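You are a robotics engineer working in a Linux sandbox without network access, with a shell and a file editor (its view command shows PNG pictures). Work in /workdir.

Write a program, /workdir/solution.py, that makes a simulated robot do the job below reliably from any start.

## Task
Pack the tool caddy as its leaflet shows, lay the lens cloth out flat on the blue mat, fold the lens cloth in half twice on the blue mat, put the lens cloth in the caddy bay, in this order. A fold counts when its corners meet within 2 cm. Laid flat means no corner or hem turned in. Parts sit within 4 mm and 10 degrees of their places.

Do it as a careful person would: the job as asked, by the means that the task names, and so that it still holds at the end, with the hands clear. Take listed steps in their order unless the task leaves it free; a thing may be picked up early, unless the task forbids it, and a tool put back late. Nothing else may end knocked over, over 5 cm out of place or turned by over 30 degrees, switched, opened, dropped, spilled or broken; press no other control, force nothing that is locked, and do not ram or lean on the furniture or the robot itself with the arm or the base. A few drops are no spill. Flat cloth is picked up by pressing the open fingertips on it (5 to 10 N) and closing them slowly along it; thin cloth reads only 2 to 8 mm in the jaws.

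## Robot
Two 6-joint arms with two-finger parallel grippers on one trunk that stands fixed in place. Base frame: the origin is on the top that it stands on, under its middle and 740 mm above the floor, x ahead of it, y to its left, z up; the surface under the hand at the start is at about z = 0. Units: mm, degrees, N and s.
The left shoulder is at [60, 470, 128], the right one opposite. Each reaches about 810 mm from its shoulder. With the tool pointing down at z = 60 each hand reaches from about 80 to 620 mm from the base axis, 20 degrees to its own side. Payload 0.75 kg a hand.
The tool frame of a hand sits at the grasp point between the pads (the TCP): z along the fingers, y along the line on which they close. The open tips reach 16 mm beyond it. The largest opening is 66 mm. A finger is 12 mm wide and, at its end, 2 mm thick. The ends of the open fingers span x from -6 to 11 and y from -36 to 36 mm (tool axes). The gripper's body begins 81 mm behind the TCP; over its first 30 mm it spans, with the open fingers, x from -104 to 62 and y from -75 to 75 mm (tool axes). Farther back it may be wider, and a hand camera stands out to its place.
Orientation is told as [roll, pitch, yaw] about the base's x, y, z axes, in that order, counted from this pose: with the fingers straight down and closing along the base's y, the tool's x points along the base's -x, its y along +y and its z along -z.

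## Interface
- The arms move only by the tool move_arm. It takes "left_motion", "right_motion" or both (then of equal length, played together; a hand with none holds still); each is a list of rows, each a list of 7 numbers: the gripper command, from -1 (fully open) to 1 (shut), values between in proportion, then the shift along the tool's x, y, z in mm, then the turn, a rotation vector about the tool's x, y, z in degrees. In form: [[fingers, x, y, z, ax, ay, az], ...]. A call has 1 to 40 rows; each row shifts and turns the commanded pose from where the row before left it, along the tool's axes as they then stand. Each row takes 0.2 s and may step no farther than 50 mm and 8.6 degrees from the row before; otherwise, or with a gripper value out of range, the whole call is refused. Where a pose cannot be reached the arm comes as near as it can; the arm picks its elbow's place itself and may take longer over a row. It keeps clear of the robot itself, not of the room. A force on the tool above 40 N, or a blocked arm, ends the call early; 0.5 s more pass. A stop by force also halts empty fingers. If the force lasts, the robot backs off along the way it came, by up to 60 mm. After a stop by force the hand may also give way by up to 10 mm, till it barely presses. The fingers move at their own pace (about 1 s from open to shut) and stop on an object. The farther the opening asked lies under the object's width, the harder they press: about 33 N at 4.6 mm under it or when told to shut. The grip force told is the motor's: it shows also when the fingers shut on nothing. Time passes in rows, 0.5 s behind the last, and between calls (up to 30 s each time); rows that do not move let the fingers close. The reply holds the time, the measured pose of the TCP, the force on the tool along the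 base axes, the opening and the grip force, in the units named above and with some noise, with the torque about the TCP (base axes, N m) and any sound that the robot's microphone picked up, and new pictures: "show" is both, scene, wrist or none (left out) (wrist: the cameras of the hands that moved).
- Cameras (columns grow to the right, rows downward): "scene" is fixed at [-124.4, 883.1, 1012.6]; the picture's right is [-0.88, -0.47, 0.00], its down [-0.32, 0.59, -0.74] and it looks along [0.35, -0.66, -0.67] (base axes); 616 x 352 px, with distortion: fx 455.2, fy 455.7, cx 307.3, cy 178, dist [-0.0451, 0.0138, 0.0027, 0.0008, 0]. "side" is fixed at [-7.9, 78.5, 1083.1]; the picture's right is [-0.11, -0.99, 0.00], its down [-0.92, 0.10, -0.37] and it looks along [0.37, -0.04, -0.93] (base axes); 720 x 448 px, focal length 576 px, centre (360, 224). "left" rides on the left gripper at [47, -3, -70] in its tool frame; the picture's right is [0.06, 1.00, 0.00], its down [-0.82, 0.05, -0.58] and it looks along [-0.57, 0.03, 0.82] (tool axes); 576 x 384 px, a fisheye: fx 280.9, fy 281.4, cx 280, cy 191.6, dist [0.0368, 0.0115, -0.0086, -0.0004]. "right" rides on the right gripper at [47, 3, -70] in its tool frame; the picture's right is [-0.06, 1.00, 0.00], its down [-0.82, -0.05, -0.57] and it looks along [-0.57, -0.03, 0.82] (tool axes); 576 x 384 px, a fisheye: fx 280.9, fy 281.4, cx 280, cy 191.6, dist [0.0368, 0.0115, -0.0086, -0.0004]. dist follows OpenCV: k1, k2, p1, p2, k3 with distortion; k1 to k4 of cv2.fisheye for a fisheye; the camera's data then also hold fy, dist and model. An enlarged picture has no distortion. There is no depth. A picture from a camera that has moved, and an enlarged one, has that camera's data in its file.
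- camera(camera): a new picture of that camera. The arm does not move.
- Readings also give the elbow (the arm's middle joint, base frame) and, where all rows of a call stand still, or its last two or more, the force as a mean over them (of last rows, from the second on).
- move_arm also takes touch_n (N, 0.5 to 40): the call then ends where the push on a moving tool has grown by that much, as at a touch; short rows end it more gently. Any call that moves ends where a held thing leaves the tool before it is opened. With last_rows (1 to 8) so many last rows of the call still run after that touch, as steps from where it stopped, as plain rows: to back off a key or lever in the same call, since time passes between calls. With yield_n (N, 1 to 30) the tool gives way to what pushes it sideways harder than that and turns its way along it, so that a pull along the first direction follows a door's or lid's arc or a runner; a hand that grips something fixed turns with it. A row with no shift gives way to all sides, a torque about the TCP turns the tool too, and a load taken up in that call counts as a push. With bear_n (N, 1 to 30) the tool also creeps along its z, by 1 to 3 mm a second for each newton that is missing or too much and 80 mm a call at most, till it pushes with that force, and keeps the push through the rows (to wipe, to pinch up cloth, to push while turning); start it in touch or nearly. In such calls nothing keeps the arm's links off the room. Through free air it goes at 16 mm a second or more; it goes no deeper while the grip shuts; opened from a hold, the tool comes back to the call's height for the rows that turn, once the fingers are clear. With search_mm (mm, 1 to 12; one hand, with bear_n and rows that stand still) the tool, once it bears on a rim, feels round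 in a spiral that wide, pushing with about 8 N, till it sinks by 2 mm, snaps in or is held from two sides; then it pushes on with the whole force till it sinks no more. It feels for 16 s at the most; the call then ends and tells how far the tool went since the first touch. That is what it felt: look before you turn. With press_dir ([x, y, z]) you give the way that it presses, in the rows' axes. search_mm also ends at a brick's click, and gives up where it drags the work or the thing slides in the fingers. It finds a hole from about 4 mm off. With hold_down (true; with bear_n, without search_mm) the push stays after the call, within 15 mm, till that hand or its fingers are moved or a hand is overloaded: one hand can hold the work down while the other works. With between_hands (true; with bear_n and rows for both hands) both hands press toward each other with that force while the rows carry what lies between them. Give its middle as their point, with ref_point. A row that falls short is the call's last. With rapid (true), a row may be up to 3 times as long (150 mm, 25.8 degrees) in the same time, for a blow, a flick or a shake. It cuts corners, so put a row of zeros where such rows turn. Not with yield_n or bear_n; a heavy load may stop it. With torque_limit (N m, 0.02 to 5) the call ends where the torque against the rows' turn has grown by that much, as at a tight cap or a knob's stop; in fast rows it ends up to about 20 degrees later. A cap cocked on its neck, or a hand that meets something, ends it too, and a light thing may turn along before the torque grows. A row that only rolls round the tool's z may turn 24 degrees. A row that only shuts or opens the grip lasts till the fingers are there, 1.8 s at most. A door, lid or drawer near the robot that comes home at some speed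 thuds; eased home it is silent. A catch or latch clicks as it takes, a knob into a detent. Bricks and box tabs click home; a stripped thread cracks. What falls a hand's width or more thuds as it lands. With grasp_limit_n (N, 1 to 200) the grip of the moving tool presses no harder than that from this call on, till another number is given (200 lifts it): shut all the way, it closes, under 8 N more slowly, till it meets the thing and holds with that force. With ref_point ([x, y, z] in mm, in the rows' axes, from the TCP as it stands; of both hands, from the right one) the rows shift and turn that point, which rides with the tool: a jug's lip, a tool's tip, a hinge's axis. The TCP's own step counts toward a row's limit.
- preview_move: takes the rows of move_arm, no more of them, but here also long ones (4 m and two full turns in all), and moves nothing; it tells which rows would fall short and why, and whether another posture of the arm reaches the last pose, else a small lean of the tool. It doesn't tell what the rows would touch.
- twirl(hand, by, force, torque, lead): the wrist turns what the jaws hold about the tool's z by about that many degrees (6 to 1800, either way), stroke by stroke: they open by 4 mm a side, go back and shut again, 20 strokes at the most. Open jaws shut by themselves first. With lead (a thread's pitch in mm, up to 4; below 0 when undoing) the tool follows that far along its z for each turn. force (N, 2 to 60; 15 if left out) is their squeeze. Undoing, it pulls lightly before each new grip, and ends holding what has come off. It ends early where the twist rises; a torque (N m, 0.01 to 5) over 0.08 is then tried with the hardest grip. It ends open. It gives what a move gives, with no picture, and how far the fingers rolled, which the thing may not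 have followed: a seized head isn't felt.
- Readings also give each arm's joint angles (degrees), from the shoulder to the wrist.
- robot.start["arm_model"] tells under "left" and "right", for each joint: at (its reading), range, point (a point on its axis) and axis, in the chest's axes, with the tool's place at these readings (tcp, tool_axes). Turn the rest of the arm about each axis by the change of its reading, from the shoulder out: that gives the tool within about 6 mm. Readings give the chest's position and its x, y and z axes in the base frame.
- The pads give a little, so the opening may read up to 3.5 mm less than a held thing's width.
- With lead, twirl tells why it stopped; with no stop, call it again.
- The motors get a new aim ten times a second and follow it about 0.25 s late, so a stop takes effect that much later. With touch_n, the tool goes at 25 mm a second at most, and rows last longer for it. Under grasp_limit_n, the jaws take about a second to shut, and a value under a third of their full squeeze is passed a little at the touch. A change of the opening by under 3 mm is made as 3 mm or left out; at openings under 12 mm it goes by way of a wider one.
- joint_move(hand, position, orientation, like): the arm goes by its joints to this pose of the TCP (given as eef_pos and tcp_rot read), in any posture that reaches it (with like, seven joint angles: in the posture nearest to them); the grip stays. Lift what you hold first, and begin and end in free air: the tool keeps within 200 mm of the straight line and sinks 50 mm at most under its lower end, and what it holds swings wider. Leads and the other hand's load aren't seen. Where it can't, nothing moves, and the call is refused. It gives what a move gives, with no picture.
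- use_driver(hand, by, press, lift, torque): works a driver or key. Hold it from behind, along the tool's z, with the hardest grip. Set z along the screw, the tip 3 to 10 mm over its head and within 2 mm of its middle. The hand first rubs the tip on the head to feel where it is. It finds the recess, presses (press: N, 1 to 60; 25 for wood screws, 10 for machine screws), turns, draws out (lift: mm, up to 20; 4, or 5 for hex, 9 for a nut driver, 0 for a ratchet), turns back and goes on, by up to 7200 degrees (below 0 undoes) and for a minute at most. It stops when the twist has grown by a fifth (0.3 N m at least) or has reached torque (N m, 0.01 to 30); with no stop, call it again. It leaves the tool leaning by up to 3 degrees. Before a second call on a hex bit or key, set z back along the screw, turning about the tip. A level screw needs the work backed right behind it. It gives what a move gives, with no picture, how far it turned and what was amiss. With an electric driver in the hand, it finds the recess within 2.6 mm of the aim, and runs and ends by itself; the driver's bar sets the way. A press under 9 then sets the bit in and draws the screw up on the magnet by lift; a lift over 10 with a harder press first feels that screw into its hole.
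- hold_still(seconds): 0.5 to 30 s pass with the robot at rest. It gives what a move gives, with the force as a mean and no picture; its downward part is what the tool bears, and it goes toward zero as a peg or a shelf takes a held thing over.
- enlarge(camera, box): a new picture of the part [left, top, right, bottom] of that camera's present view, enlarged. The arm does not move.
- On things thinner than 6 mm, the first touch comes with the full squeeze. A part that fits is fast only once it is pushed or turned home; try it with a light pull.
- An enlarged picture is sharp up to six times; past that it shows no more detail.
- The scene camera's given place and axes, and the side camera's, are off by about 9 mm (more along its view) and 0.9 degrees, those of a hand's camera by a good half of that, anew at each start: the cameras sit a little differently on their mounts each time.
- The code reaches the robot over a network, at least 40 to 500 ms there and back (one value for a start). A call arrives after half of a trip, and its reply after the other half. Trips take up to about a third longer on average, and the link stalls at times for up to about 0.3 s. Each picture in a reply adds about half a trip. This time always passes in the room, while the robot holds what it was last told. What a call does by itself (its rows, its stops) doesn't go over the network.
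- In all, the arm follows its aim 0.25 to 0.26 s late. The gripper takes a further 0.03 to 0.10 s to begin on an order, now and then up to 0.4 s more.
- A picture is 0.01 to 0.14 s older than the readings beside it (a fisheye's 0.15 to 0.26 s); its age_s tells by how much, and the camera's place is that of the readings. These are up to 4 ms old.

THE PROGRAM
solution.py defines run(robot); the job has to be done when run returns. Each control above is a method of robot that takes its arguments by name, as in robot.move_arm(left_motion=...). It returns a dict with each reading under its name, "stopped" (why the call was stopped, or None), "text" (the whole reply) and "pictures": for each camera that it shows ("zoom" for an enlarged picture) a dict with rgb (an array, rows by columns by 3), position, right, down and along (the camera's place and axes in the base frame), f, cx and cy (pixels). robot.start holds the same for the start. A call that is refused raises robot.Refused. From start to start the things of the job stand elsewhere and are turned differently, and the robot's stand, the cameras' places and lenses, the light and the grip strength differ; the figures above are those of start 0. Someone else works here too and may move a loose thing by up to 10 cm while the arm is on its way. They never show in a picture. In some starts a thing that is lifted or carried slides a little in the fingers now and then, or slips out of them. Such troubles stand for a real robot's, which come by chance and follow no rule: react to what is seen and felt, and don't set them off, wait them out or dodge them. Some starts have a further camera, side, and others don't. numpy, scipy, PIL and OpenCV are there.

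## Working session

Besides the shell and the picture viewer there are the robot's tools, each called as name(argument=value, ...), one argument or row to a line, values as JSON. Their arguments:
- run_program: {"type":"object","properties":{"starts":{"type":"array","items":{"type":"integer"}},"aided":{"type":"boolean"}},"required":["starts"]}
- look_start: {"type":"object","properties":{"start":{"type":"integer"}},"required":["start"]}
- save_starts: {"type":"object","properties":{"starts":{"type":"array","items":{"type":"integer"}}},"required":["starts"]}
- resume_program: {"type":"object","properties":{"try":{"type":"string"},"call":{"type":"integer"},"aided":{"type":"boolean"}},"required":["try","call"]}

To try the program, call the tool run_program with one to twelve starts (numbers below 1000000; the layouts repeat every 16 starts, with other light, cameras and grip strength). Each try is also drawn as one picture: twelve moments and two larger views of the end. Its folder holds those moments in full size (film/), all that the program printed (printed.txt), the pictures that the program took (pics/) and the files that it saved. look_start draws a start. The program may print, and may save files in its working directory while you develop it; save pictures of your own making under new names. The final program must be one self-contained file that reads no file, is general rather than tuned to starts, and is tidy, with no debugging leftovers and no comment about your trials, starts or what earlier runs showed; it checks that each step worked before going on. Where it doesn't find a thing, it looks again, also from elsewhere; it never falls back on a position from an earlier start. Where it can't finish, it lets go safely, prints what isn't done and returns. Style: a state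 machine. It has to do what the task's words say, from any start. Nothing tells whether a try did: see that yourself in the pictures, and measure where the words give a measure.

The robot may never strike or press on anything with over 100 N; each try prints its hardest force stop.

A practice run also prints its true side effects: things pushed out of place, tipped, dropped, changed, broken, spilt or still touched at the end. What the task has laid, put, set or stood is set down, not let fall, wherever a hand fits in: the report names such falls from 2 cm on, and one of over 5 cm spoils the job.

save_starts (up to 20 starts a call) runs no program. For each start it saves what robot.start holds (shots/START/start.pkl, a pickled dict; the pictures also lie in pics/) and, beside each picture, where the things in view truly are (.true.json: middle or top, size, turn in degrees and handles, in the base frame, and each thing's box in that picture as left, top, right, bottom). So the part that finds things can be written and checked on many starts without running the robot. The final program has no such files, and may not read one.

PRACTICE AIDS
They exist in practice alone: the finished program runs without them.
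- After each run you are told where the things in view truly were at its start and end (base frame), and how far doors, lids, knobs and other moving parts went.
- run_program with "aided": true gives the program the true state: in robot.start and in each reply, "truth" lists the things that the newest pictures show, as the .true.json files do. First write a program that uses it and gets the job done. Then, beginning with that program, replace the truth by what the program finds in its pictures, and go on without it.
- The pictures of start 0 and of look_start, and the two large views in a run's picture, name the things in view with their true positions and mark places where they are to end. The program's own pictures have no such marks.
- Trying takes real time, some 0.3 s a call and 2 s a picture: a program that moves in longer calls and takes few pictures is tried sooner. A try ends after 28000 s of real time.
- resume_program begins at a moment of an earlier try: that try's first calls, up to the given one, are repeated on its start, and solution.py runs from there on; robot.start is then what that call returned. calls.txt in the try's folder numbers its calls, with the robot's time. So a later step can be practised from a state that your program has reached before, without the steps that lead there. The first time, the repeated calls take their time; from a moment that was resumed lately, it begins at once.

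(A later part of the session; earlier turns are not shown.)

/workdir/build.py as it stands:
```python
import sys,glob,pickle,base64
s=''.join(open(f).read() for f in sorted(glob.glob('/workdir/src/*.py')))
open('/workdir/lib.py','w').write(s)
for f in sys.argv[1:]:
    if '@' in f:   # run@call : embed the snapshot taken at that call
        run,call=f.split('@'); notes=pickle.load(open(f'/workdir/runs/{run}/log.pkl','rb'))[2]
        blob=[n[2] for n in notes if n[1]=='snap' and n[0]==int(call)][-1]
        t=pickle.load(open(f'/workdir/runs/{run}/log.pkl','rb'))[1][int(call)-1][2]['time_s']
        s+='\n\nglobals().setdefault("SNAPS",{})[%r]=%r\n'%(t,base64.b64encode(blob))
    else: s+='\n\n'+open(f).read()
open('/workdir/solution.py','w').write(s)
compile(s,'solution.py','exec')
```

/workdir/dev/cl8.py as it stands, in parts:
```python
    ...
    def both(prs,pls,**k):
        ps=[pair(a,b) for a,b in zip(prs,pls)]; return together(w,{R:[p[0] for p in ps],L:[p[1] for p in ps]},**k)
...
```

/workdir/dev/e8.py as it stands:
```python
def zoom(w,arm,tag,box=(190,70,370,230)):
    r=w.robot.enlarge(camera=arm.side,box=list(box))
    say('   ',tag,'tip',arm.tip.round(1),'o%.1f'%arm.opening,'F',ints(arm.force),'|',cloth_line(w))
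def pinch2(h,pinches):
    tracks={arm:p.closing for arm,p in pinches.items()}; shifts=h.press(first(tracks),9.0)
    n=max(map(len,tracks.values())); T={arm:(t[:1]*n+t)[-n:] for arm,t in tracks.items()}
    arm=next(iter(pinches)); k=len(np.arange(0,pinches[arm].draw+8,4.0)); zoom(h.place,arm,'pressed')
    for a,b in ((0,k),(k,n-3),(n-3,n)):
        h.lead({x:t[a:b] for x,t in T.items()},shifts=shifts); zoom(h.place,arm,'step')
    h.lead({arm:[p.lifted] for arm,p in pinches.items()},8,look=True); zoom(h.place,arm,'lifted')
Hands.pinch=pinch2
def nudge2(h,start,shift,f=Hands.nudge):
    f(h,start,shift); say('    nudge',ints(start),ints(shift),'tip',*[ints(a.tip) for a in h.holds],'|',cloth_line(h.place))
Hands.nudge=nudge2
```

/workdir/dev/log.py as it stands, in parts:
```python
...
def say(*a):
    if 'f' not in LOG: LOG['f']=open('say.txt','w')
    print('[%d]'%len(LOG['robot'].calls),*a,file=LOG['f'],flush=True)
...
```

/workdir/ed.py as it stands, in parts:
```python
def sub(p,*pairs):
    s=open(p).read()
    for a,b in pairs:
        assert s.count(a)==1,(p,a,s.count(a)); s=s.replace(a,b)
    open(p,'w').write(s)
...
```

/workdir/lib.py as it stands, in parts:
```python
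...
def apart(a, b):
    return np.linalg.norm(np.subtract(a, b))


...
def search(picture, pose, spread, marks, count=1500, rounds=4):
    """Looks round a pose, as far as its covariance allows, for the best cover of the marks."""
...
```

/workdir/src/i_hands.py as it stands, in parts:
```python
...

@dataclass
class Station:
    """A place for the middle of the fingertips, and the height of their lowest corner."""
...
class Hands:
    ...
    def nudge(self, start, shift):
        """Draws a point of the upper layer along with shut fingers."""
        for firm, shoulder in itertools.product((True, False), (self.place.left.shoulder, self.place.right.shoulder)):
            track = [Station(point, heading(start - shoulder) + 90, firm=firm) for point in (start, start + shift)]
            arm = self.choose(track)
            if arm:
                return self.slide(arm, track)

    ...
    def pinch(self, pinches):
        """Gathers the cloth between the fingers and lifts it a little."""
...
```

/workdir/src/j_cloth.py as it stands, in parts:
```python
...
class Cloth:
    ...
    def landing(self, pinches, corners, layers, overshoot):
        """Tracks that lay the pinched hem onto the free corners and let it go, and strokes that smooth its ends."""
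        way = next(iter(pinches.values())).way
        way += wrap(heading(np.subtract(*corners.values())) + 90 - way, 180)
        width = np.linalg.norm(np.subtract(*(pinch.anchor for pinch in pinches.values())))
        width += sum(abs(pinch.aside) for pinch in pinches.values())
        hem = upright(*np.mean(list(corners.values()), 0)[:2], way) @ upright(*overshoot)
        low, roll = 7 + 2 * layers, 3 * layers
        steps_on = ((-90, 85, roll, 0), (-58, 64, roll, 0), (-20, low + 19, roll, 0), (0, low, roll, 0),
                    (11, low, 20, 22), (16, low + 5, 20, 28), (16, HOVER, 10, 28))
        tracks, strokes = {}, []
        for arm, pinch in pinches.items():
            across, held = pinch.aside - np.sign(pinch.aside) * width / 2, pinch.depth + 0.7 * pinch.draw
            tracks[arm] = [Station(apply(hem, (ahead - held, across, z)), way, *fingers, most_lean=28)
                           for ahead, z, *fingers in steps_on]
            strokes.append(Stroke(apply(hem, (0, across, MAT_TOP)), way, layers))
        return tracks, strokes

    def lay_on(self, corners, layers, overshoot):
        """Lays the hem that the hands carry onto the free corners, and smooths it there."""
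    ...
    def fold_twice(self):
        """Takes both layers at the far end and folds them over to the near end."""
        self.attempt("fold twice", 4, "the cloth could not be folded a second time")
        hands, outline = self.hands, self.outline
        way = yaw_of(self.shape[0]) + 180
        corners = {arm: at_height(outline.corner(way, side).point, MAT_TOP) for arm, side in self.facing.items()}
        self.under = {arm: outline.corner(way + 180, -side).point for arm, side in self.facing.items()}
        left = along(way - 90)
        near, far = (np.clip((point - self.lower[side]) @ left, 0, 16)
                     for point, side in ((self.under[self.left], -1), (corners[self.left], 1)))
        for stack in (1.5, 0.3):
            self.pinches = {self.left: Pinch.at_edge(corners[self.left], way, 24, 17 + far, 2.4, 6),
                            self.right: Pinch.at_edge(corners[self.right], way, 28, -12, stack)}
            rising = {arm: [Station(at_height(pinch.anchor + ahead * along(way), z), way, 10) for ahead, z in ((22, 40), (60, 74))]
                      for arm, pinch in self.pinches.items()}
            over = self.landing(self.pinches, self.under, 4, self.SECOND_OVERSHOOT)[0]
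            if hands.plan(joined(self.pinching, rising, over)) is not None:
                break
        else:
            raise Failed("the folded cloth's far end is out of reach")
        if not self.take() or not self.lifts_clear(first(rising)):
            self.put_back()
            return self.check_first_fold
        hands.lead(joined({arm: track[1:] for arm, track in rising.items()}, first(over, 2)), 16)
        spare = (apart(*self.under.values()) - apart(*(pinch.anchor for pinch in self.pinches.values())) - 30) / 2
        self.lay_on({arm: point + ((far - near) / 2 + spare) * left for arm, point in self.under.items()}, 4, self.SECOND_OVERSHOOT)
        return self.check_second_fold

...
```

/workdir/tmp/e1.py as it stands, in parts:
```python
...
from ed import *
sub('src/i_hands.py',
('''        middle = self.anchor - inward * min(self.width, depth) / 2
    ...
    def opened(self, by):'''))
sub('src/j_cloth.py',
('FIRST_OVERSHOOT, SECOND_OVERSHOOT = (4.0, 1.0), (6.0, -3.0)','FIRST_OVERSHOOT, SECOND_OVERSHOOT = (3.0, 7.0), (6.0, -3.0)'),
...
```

```bash
cd /workdir && python3 - <<'E'
from ed import *
sub('src/j_cloth.py',
('''        spare = (apart(*self.under.values()) - apart(*(pinch.anchor for pinch in self.pinches.values())) - 30) / 2
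        self.lay_on({arm: point + ((far - near) / 2 + spare) * left for arm, point in self.under.items()}, 4, self.SECOND_OVERSHOOT)
''','''        spare = apart(*self.under.values()) - hem_width(self.pinches)
        aims = {arm: point + (far - near + spare) / 2 * left for arm, point in self.under.items()}
        self.lay_on(aims, 4, self.SECOND_OVERSHOOT)
'''),
('''        width = np.linalg.norm(np.subtract(*(pinch.anchor for pinch in pinches.values())))
        width += sum(abs(pinch.aside) for pinch in pinches.values())
''','''        width = hem_width(pinches)
'''))
sub('src/i_hands.py',('''@dataclass
class Stroke:''','''def hem_width(pinches):
    """Length of the hem that two pinches hold near its ends."""
    return apart(*(pinch.anchor for pinch in pinches.values())) + sum(abs(pinch.aside) for pinch in pinches.values())


@dataclass
class Stroke:'''))
E
python3 build.py dev/log.py dev/why.py dev/full.py dev/from.py dev/e8.py 037_start46@299
```

```text
(no output)
```

resume_program(
  try="037_start46",
  call=299,
  aided=true,
)

```text
start 46: the program ran to its end; ended at 1171 s after 72 calls; force stops 0; side effects: none; picture: runs/045_start46/film.png
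truly, at the start (base frame, mm): solder pump middle [496.0, -362.0, 11.0], turned -86.0 degrees; tip pack middle [363.0, -299.0, 17.0], turned 78.0 degrees; pocket multimeter middle [131.0, -189.0, 15.0], turned -59.0 degrees; meter battery middle [634.0, -433.0, 24.0], turned -83.0 degrees; meter battery middle [579.0, -488.0, 24.0], turned -126.0 degrees; flux bottle middle [416.0, -305.0, 39.0], turned 49.0 degrees; solder spool middle [164.0, -296.0, 15.0], turned -92.0 degrees; tip cleaner middle [393.0, -405.0, 14.0], turned -141.0 degrees; wire spool middle [554.0, -356.0, 17.0], turned -2.0 degrees; wire spool middle [642.0, -568.0, 17.0], turned 12.0 degrees; lens cloth middle [301.0, -527.0, 11.0], its own corners [[187.0, -462.0, 1.0], [182.0, -575.0, 1.0], [423.0, -572.0, 1.0], [420.0, -494.0, 1.0]], 42% lying open; blue mat top [370.0, 140.0, 2.0], turned -90.0 degrees; caddy bay top [482.0, -140.0, 7.0], turned -90.0 degrees; brown mailer right back ear middle [402.0, 501.0, 2.0], turned to 0.0 degrees (shut 90.0, open 0.0); brown mailer right wall top middle [320.0, 460.0, 2.0], turned to 0.0 degrees (shut 90.0, open 0.0); brown mailer right outer wall middle [320.0, 492.0, 2.0], turned to -0.0 degrees (shut 90.0, open 0.0)
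truly, at the end (base frame, mm): solder pump middle [239.0, -118.0, 23.0], turned -90.0 degrees; tip pack middle [239.0, -218.0, 29.0], turned 90.0 degrees; pocket multimeter middle [295.0, -88.0, 27.0], turned -90.0 degrees; meter battery middle [293.0, -182.0, 36.0], turned 90.0 degrees; meter battery middle [294.0, -151.0, 36.0], turned -90.0 degrees; flux bottle middle [295.0, -218.0, 51.0], turned 78.0 degrees; solder spool middle [362.0, -66.0, 27.0], turned -103.0 degrees; tip cleaner middle [362.0, -120.0, 26.0], turned -112.0 degrees; wire spool middle [362.0, -169.0, 29.0], turned 67.0 degrees; wire spool middle [363.0, -216.0, 29.0], turned 78.0 degrees; lens cloth middle [505.0, -107.0, 13.0], its own corners [[561.0, -70.0, 9.0], [550.0, -43.0, 27.0], [539.0, -38.0, 11.0], [558.0, -66.0, 8.0]], 27% lying open; blue mat top [370.0, 140.0, 2.0], turned -90.0 degrees; caddy bay top [482.0, -140.0, 7.0], turned -90.0 degrees; brown mailer right inner wall middle [320.0, 428.0, 2.0], turned to 0.0 degrees (shut 90.0, open 0.0); brown mailer right wall top middle [320.0, 460.0, 2.0], turned to 0.0 degrees (shut 90.0, open 0.0); brown mailer right outer wall middle [320.0, 492.0, 2.0], turned to -0.0 degrees (shut 90.0, open 0.0)
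truly, parts that move: brown mailer right back ear turns from 90 (shut) to 0 (open) degrees: 0 at the start, 0 to 0 on the way, 0 at the end; brown mailer right wall top turns from 90 (shut) to 0 (open) degrees: 0 at the start, 0 to 0 on the way, 0 at the end; brown mailer right outer wall turns from 90 (shut) to 0 (open) degrees: -0 at the start, -0 to -0 on the way, -0 at the end; brown mailer right inner wall turns from 90 (shut) to 0 (open) degrees: 0 at the start, 0 to 0 on the way, 0 at the end
{} 1170
```

```bash
cd /workdir; grep -v why runs/045_start46/say.txt | cut -c1-190
```

```text
[1] >> check_first_fold
[3]   overview area 0.540 in view 1.00 | true 232,127,4 470,120,3 468,133,12 228,122,15 open 0.53 top 17
[3] << check_first_fold shape 352,71 1.1 [245.4 129.7] t=965 cpu=0.5
[3] >> fold_twice
[3]   plan 0 [('l', -1, -20), ('r', -1, 32)]
[7]     lead l 462,103,48 o32.8 F2,-1,0 r 468,27,50 o36.5 F0,-1,0 | 232,127,4 470,120,3 468,133,12 228,122,15 open 0.53 top 17
[7]     fitted [0.5 1. ] G24 aside 31
[7]     fitted [ 0.5 -0.5] G28 aside -12
[10]     press l F-6,6,9 off [ 3.6 -2.6  1.6] tilt [0.8 0.6] r F-8,-9,7 off [4.4 6.5 1. ] tilt [ 0.5 -0.9]
[11]     pressed tip [466.1 101.3   5.9] o33.4 F -6,6,9 | 232,127,4 470,120,3 471,127,15 228,123,15 open 0.53 top 16
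[13]     step tip [465.3 101.9   6.1] o38.5 F 7,-4,2 | 232,127,4 470,120,3 469,129,14 228,122,15 open 0.53 top 15
[15]     step tip [449.1 100.8   6.3] o14.6 F -1,2,5 | 232,127,4 460,118,3 455,117,26 229,121,15 open 0.50 top 26
[17]     step tip [440.2 100.8   6. ] o3.5 F 9,-4,2 | 233,125,4 446,119,3 441,109,16 232,119,14 open 0.47 top 19
[18]     lead l 439,103,18 o3.4 F3,-2,0 r 450,28,18 o1.8 F-4,-4,-2 | 233,125,4 445,120,14 441,113,33 232,119,14 open 0.47 top 33
[19]     lifted tip [439.1 103.1  18.4] o3.4 F 3,-2,0 | 233,125,4 445,120,15 441,113,33 232,119,14 open 0.47 top 33
[20]     lead l 423,102,42 o3.4 F4,-3,0 r 429,27,41 o1.8 F2,4,0 | 233,125,4 430,118,38 425,112,56 231,119,14 open 0.43 top 56
[22]     lead l 248,104,18 o3.4 F1,-5,-2 r 249,27,17 o1.8 F-1,3,-1 | 232,124,5 254,120,14 251,114,32 231,122,12 open 0.22 top 40
[23]     lead l 235,104,50 o27.8 F1,-1,-1 r 233,27,50 o28.3 F1,0,-1 | 232,124,4 225,119,19 216,130,1 228,123,6 open 0.27 top 38
[24]   plan 0 [('l', 1, 0)]
[27]     lead l 271,106,52 o11.8 F0,0,0 | 232,124,4 225,119,19 216,130,1 228,123,6 open 0.27 top 38
[30]     press l F-4,6,8 off [ 1.1 -0.7 -1.3] tilt [-0.3 -0.5]
[32]     lead l 243,106,52 o65.6 F-1,1,-2 | 232,124,4 220,123,17 217,132,2 228,123,6 open 0.27 top 32
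[32]   plan 0 [('l', 1, 0)]
[34]     lead l 271,28,53 o12.1 F-1,1,-2 | 232,124,4 220,123,17 217,132,2 228,123,6 open 0.27 top 32
[37]     press l F1,-1,13 off [-0.8  0.1 -1.6] tilt [-0.3 -0.4]
[39]     lead l 244,27,54 o66.0 F-1,2,-1 | 232,124,4 203,125,14 203,135,1 226,122,4 open 0.29 top 36
[40]     under 227,130,4 228,15,4
[40] << fold_twice  t=1060 cpu=1.8
[40] >> check_second_fold
[43]   overview area 0.292 in view 1.00 | true 232,123,4 203,125,14 203,135,1 225,122,4 open 0.29 top 36
[43] << check_second_fold shape 250,69 1.6 [144.  132.1] t=1079 cpu=1.1
[43] >> stow
[43]   plan 0 [('r', -1, 16)]
[46]     lead r 323,70,51 o20.3 F-3,-5,-2 | 232,123,4 203,125,14 203,135,1 225,122,4 open 0.29 top 36
[46]     fitted [0. 0.] G11 aside 0
[49]     press r F2,1,15 off [-0.2  0.9  1.2] tilt [ 0.1 -0.9]
[50]     pressed tip [323.2  72.8   5.1] o20.8 F 2,1,15 | 232,123,4 202,124,13 201,134,1 226,122,4 open 0.30 top 25
[52]     step tip [321.   72.3   5.7] o33.4 F 6,8,3 | 232,123,4 202,124,13 201,134,1 226,122,4 open 0.29 top 29
[54]     step tip [304.1  73.    5.9] o13.1 F -2,-6,5 | 232,123,4 202,124,13 201,134,1 225,122,3 open 0.28 top 31
[56]     step tip [298.8  71.7   5.6] o7.8 F 8,9,3 | 225,123,4 194,122,13 194,131,1 219,119,3 open 0.28 top 31
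[57]     lead r 299,72,19 o7.6 F2,2,0 | 225,123,3 194,121,13 194,131,1 218,119,3 open 0.28 top 32
[58]     lifted tip [299.4  71.5  18.9] o7.6 F 2,2,0 | 225,123,3 194,121,13 194,131,1 219,119,3 open 0.28 top 32
[59]     lead r 484,-193,19 o3.2 F5,3,0 | 519,-106,10 509,-68,18 512,-57,8 515,-100,9 open 0.29 top 53
[61] << stow  t=1124 cpu=0.5
[61] >> square_up
[62]   overview area 0.309 in view 1.00 | true 519,-106,10 509,-68,18 512,-56,8 516,-100,9 open 0.31 top 29
[62]   plan 0 [('r', 1, 0)]
[64]     lead r 456,-146,55 o0.0 F2,3,0 | 519,-106,10 509,-68,18 512,-56,8 516,-100,9 open 0.31 top 29
[67]     nudge 455,-147,9 44,39,0 tip 503,-103,58 | 564,-75,9 553,-48,27 542,-43,11 561,-71,8 open 0.27 top 27
[67] << square_up  t=1147 cpu=0.3
[67] >> check_bay
[71]   overview area 0.266 in view 1.00 | true 564,-75,9 553,-48,27 542,-43,11 561,-71,8 open 0.27 top 27
[72] << check_bay  t=1170 cpu=0.5
```

```bash
cd /workdir
cat > res.py <<'E'
"""res.py RUNPREFIX : per start, the true corners at the cloth's stages (relative to corner 0)"""
import sys,glob,re,numpy as np
def C(line):
    m=re.search(r'(-?\d+,-?\d+,-?\d+ ){4}open',line)
    return m and np.array([list(map(int,p.split(','))) for p in m[0].split()[:4]])
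def rel(c): return ' '.join('%d,%d,%d'%tuple(p-c[0]) for p in c[[3,2,1]])+' (%d/%d)'%tuple(max(np.linalg.norm((a-b)[:k]) for a in c for b in c) for k in (2,3))
for d in sorted(glob.glob('runs/'+sys.argv[1]+'*')):
    state=None; out=[]
    for line in open(d+'/say.txt'):
        m=re.search(r'>> (\w+)',line)
        if m: state=m[1]
        c=C(line)
        if 'FAILED' in line or 'Error' in line: out.append(line.strip()[:70])
        if c is None or 'overview' not in line: continue
        if state=='check_first_fold':
            k=np.argsort(c[:,0]); n,f=k[:2],k[2:]; d1=lambda p:'%d,%d,%d'%tuple(c[p[c[p,2].argmax()]]-c[p[c[p,2].argmin()]])
            out.append('F1 '+d1(n)+' '+d1(f))
        if state in('check_second_fold','square_up','check_bay','align_layers'):
            if state=='check_second_fold' or 'order' not in dir(): pass
            out.append(state[-3:]+' '+' '.join('%d,%d,%d'%tuple(p-(0,0,0)) for p in (c-c[c[:,2].argmin()]*(1,1,0)))+' (%d/%d)'%tuple(max(np.linalg.norm((a-b)[:k]) for a in c for b in c) for k in (2,3)))
    print(d[-2:],' | '.join(out))
E
python3 res.py 039
```

```text
56 F1 -6,-1,1 -5,10,14 | F1 -1,0,3 1,13,14 | old 0,0,3 -7,-18,17 -15,-3,6 0,4,5 (23/26) | _up 0,0,8 -11,-3,24 -2,13,10 9,-2,9 (20/25) | bay 0,0,8 -9,-4,28 -2,1,27 2,-8,17 (11/22)
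57 [203] FAILED the left battery could not be packed | [208] FAILED the cloth's hem is out of reach
58 [255] FAILED a part for the caddy cannot be found | [262] FAILED the cloth's hem is out of reach
59 F1 -8,-2,12 -1,10,10 | old 0,0,3 4,-7,17 -8,10,3 -6,-1,6 (20/25) | _up 0,0,9 5,-29,22 15,-16,10 -3,-5,15 (29/32) | bay -7,4,19 -7,-12,28 0,0,8 -7,4,24 (16/24)
60 [229] FAILED a part for the caddy cannot be found | F1 0,-1,12 0,0,0 | F1 3,-2,11 -11,10,14 | F1 3,-2,11 -9,51,11 | F1 3,-2,11 -20,55,10 | F1 3,-2,11 -33,49,12 | [394] FAILED the cloth could not be folded a second time
61 [264] FAILED the solder pump does not go into its pocket | F1 -4,4,4 -1,14,2 | old 0,0,3 1,-1,18 -14,8,10 -2,2,3 (17/19) | _up 0,0,8 -5,-18,25 -1,11,19 -1,-2,9 (29/29) | bay 0,0,9 -8,-12,34 0,3,31 0,1,18 (17/28)
62 F1 -2,-3,14 -6,9,1 | old 0,0,3 -7,-2,19 -17,9,9 -4,0,3 (19/20) | _up 0,0,8 -4,-6,24 6,11,18 0,-1,9 (19/20) | bay 0,0,8 -6,-8,27 0,-10,27 -1,-2,15 (10/21)
63 [123] FAILED the solder spool does not go into its pocket | [127] FAILED the cloth's hem is out of reach
64 F1 -3,1,2 3,5,8 | F1 0,-1,2 0,0,0 | F1 0,-1,2 0,0,0 | F1 0,-1,2 0,0,0 | F1 0,-1,3 0,0,0 | [384] FAILED the cloth could not be folded a second time
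65 F1 0,1,7 0,0,0 | F1 2,-5,7 -3,3,8 | F1 2,-5,7 5,2,9 | F1 2,-5,7 5,5,5 | F1 2,-5,7 6,5,2 | [323] FAILED the cloth could not be folded a second time
66 F1 4,-3,10 1,-3,7 | old 0,0,3 13,8,5 -1,5,15 5,-5,4 (15/17) | _up 0,0,8 6,-28,11 0,-9,22 -5,-9,12 (28/28) | bay 0,0,8 1,-17,12 0,-6,25 -2,-1,17 (17/18)
67 F1 -6,-1,8 -3,11,7 | F1 3,0,9 -14,21,1 | F1 3,-1,8 0,0,0 | F1 5,-1,9 0,0,0 | F1 5,-1,8 0,0,0 | [406] FAILED the cloth could not be folded a second time
```

```bash
cd /workdir && grep -n "aims\[arm\] =\|FIRST_OVERSHOOT, SECOND" runs/039_start56/solution.py runs/037_start46/solution.py | cut -c1-220; for s in 56 59 61 62 64 65 66 67; do echo "-- $s"; grep -v why runs/039_start$s/say.txt | awk '/>> fold_once/{f=1;n=0;delete a} f{a[n++]=$0} /<< check_first_fold/{if(f){for(i=0;i<n;i++)print a[i]; exit}}' | grep "stroke\|under\|overview\|lead.*o2[78].*o2[78]\|plan.*'r'.*'l'\|plan.*'l'.*'r'" | sed 's/lead .*|/released/; s/open.*//; s/area.*true//; s/layers 2//' | cut -c6-100 | tr '\n' '|'; echo; done
```

```text
runs/039_start56/solution.py:2301:    FIRST_OVERSHOOT, SECOND_OVERSHOOT = (4.0, 1.0), (6.0, -3.0)
runs/039_start56/solution.py:2645:            aims[arm] = self.lower[side] + (0.6 * (self.lower[side] - expected) @ along(way) - 3.5 * side) * along(way)
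runs/037_start46/solution.py:2296:    FIRST_OVERSHOOT, SECOND_OVERSHOOT = (12.0, 2.0), (1.0, 2.0)
-- 56
   plan 1 [('r', 1, -4), ('l', -1, 16)]|     released 236,120,3 470,107,4 464,112,21 229,120,5 |     stroke  end 244,134,2 | 236,120,3 229,118,4|     stroke  end 460,110,2 | 471,107,3 466,117,17|     under 238,130,3 467,105,3|   overview  236,120,3 471,107,3 466,117,17 230,119,4 |
-- 59
   plan 1 [('r', 1, 0), ('l', -1, 20)]|     released 219,108,3 458,107,3 456,113,17 215,99,21 |     stroke  end 228,122,2 | 219,109,3 211,106,14|     stroke  end 448,116,2 | 458,107,3 458,117,13|     under 222,119,3 456,111,3|   overview  221,109,3 459,107,3 458,117,13 213,107,15 |
-- 61
   plan 1 [('r', 1, 0), ('l', -1, 16)]|     released 236,123,3 473,114,3 470,116,21 233,130,8 |     stroke  end 244,139,2 | 236,123,3 232,128,7|     stroke  end 464,122,2 | 474,113,3 473,127,5|     under 239,135,3 470,118,3|   overview  236,122,3 474,112,3 473,126,5 232,126,7 |
-- 62
   plan 1 [('r', 1, 0), ('l', -1, 20)]|     released 222,115,3 460,111,3 444,116,11 221,103,21 |     stroke  end 231,132,2 | 221,115,3 219,111,17|     stroke  end 448,115,2 | 460,111,3 454,120,4|     under 224,128,3 456,110,3|   overview  221,115,3 460,111,3 454,120,4 219,112,17 |
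-- 64
   plan 1 [('r', -1, 4), ('l', -1, 4)]|     released 222,163,10 460,157,3 460,160,16 223,156,16 |     stroke  end 235,175,2 | 222,165,7 218,165,9|     stroke  end 451,160,2 | 460,157,3 463,162,11|     under 228,172,3 459,155,3|   overview  222,164,7 460,157,3 463,162,11 219,165,9 |
-- 65
   plan 0 [('l', -1, 0), ('r', -1, 8)]|     released 210,73,7 447,76,3 443,65,8 211,74,18 |     stroke  end 220,91,2 | 209,74,5 209,76,12|     stroke  end 436,88,2 | 447,76,3 448,63,3|     under 212,87,3 446,84,3|   overview  209,74,5 447,76,3 448,63,3 209,75,12 |
-- 66
   plan 0 [('l', -1, 0), ('r', -1, 8)]|     released 230,69,3 472,54,7 468,38,16 234,66,15 |     stroke  end 243,80,2 | 230,69,3 234,66,12|     stroke  end 461,63,2 | 472,55,5 473,52,12|     under 235,76,3 470,58,3|   overview  230,69,3 472,55,5 473,52,12 234,66,13 |
-- 67
   plan 1 [('r', 1, 0), ('l', -1, 20)]|     released 228,116,4 465,105,3 460,113,15 222,110,22 |     stroke  end 237,127,2 | 228,116,3 221,115,11|     stroke  end 453,104,2 | 465,105,3 462,116,10|     under 227,124,3 464,99,3|   overview  228,116,3 465,105,3 462,116,10 222,115,11 |
```

```bash
cd /workdir && for s in 56 62 67 65; do echo "-- $s"; grep -v why runs/039_start$s/say.txt | awk '/>> fold_once/{f=1;n=0;delete a} f{a[n++]=$0} /<< check_first_fold/{if(f){for(i=0;i<n;i++)print a[i]; exit}}' | grep "pinch\|lead.* o.*o.*|" | grep -v "o3[0-9].*o3[0-9]" | sed 's/open.*//; s/F[-0-9,]* //g; s/  */ /g' | cut -c1-130; done
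```

```text
-- 56
[254] lead r 241,63,20 o1.6 l 455,28,19 o1.9 | 256,279,4 491,241,6 463,29,17 240,60,37 
[254] pinch r at 242,64,2 G28 o1.6 l at 456,29,2 G28 o1.9
[255] lead r 259,18,67 o1.6 l 476,18,66 o1.9 | 235,118,3 469,107,6 484,19,64 257,16,83 
[256] lead r 242,106,17 o1.6 l 458,82,14 o1.9 | 237,120,3 470,107,5 467,82,11 240,103,35 
[257] lead r 242,121,47 o28.6 l 457,99,46 o27.8 | 236,120,3 470,107,4 464,112,21 229,120,5 
-- 62
[232] lead r 249,42,19 o1.7 l 466,33,21 o2.5 | 235,257,3 475,244,4 462,32,28 237,40,18 
[232] pinch r at 249,40,2 G28 o1.7 l at 466,33,2 G28 o2.5
[233] lead r 237,19,66 o1.7 l 452,19,65 o2.2 | 222,115,3 460,111,5 447,19,73 225,18,64 
[234] lead r 229,103,12 o1.7 l 445,87,13 o2.2 | 222,115,3 460,111,5 440,87,20 218,103,10 
[235] lead r 230,118,49 o28.0 l 446,104,48 o27.7 | 222,115,3 460,111,3 444,116,11 221,103,21 
-- 67
[321] lead r 248,42,17 o1.9 l 464,33,21 o1.9 | 233,254,4 475,246,3 474,34,20 234,40,17 
[321] pinch r at 246,40,2 G28 o1.9 l at 463,34,2 G28 o1.9
[322] lead r 232,19,61 o1.9 l 452,20,68 o1.9 | 227,115,4 465,105,3 462,20,67 218,18,61 
[323] lead r 234,100,10 o1.9 l 451,75,14 o1.9 | 228,116,3 465,105,3 462,75,13 220,100,10 
[324] lead r 237,115,50 o28.2 l 451,92,51 o27.8 | 228,116,4 465,105,3 460,113,15 222,110,22 
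-- 65
[246] lead l 245,-6,17 o8.4 r 460,-11,18 o1.4 | 231,213,9 472,200,3 463,-12,18 234,-10,25 
[246] pinch l at 245,-6,2 G28 o8.4 r at 461,-11,2 G28 o1.4
[247] lead l 237,-28,64 o8.4 r 452,-26,63 o1.4 | 210,73,9 447,76,3 455,-27,64 226,-32,72 
[248] lead l 221,63,11 o8.4 r 435,61,11 o1.4 | 211,74,8 447,76,3 437,59,12 209,58,19 
[249] lead l 220,78,47 o28.0 r 436,77,51 o28.3 | 210,73,7 447,76,3 443,65,8 211,74,18 
```

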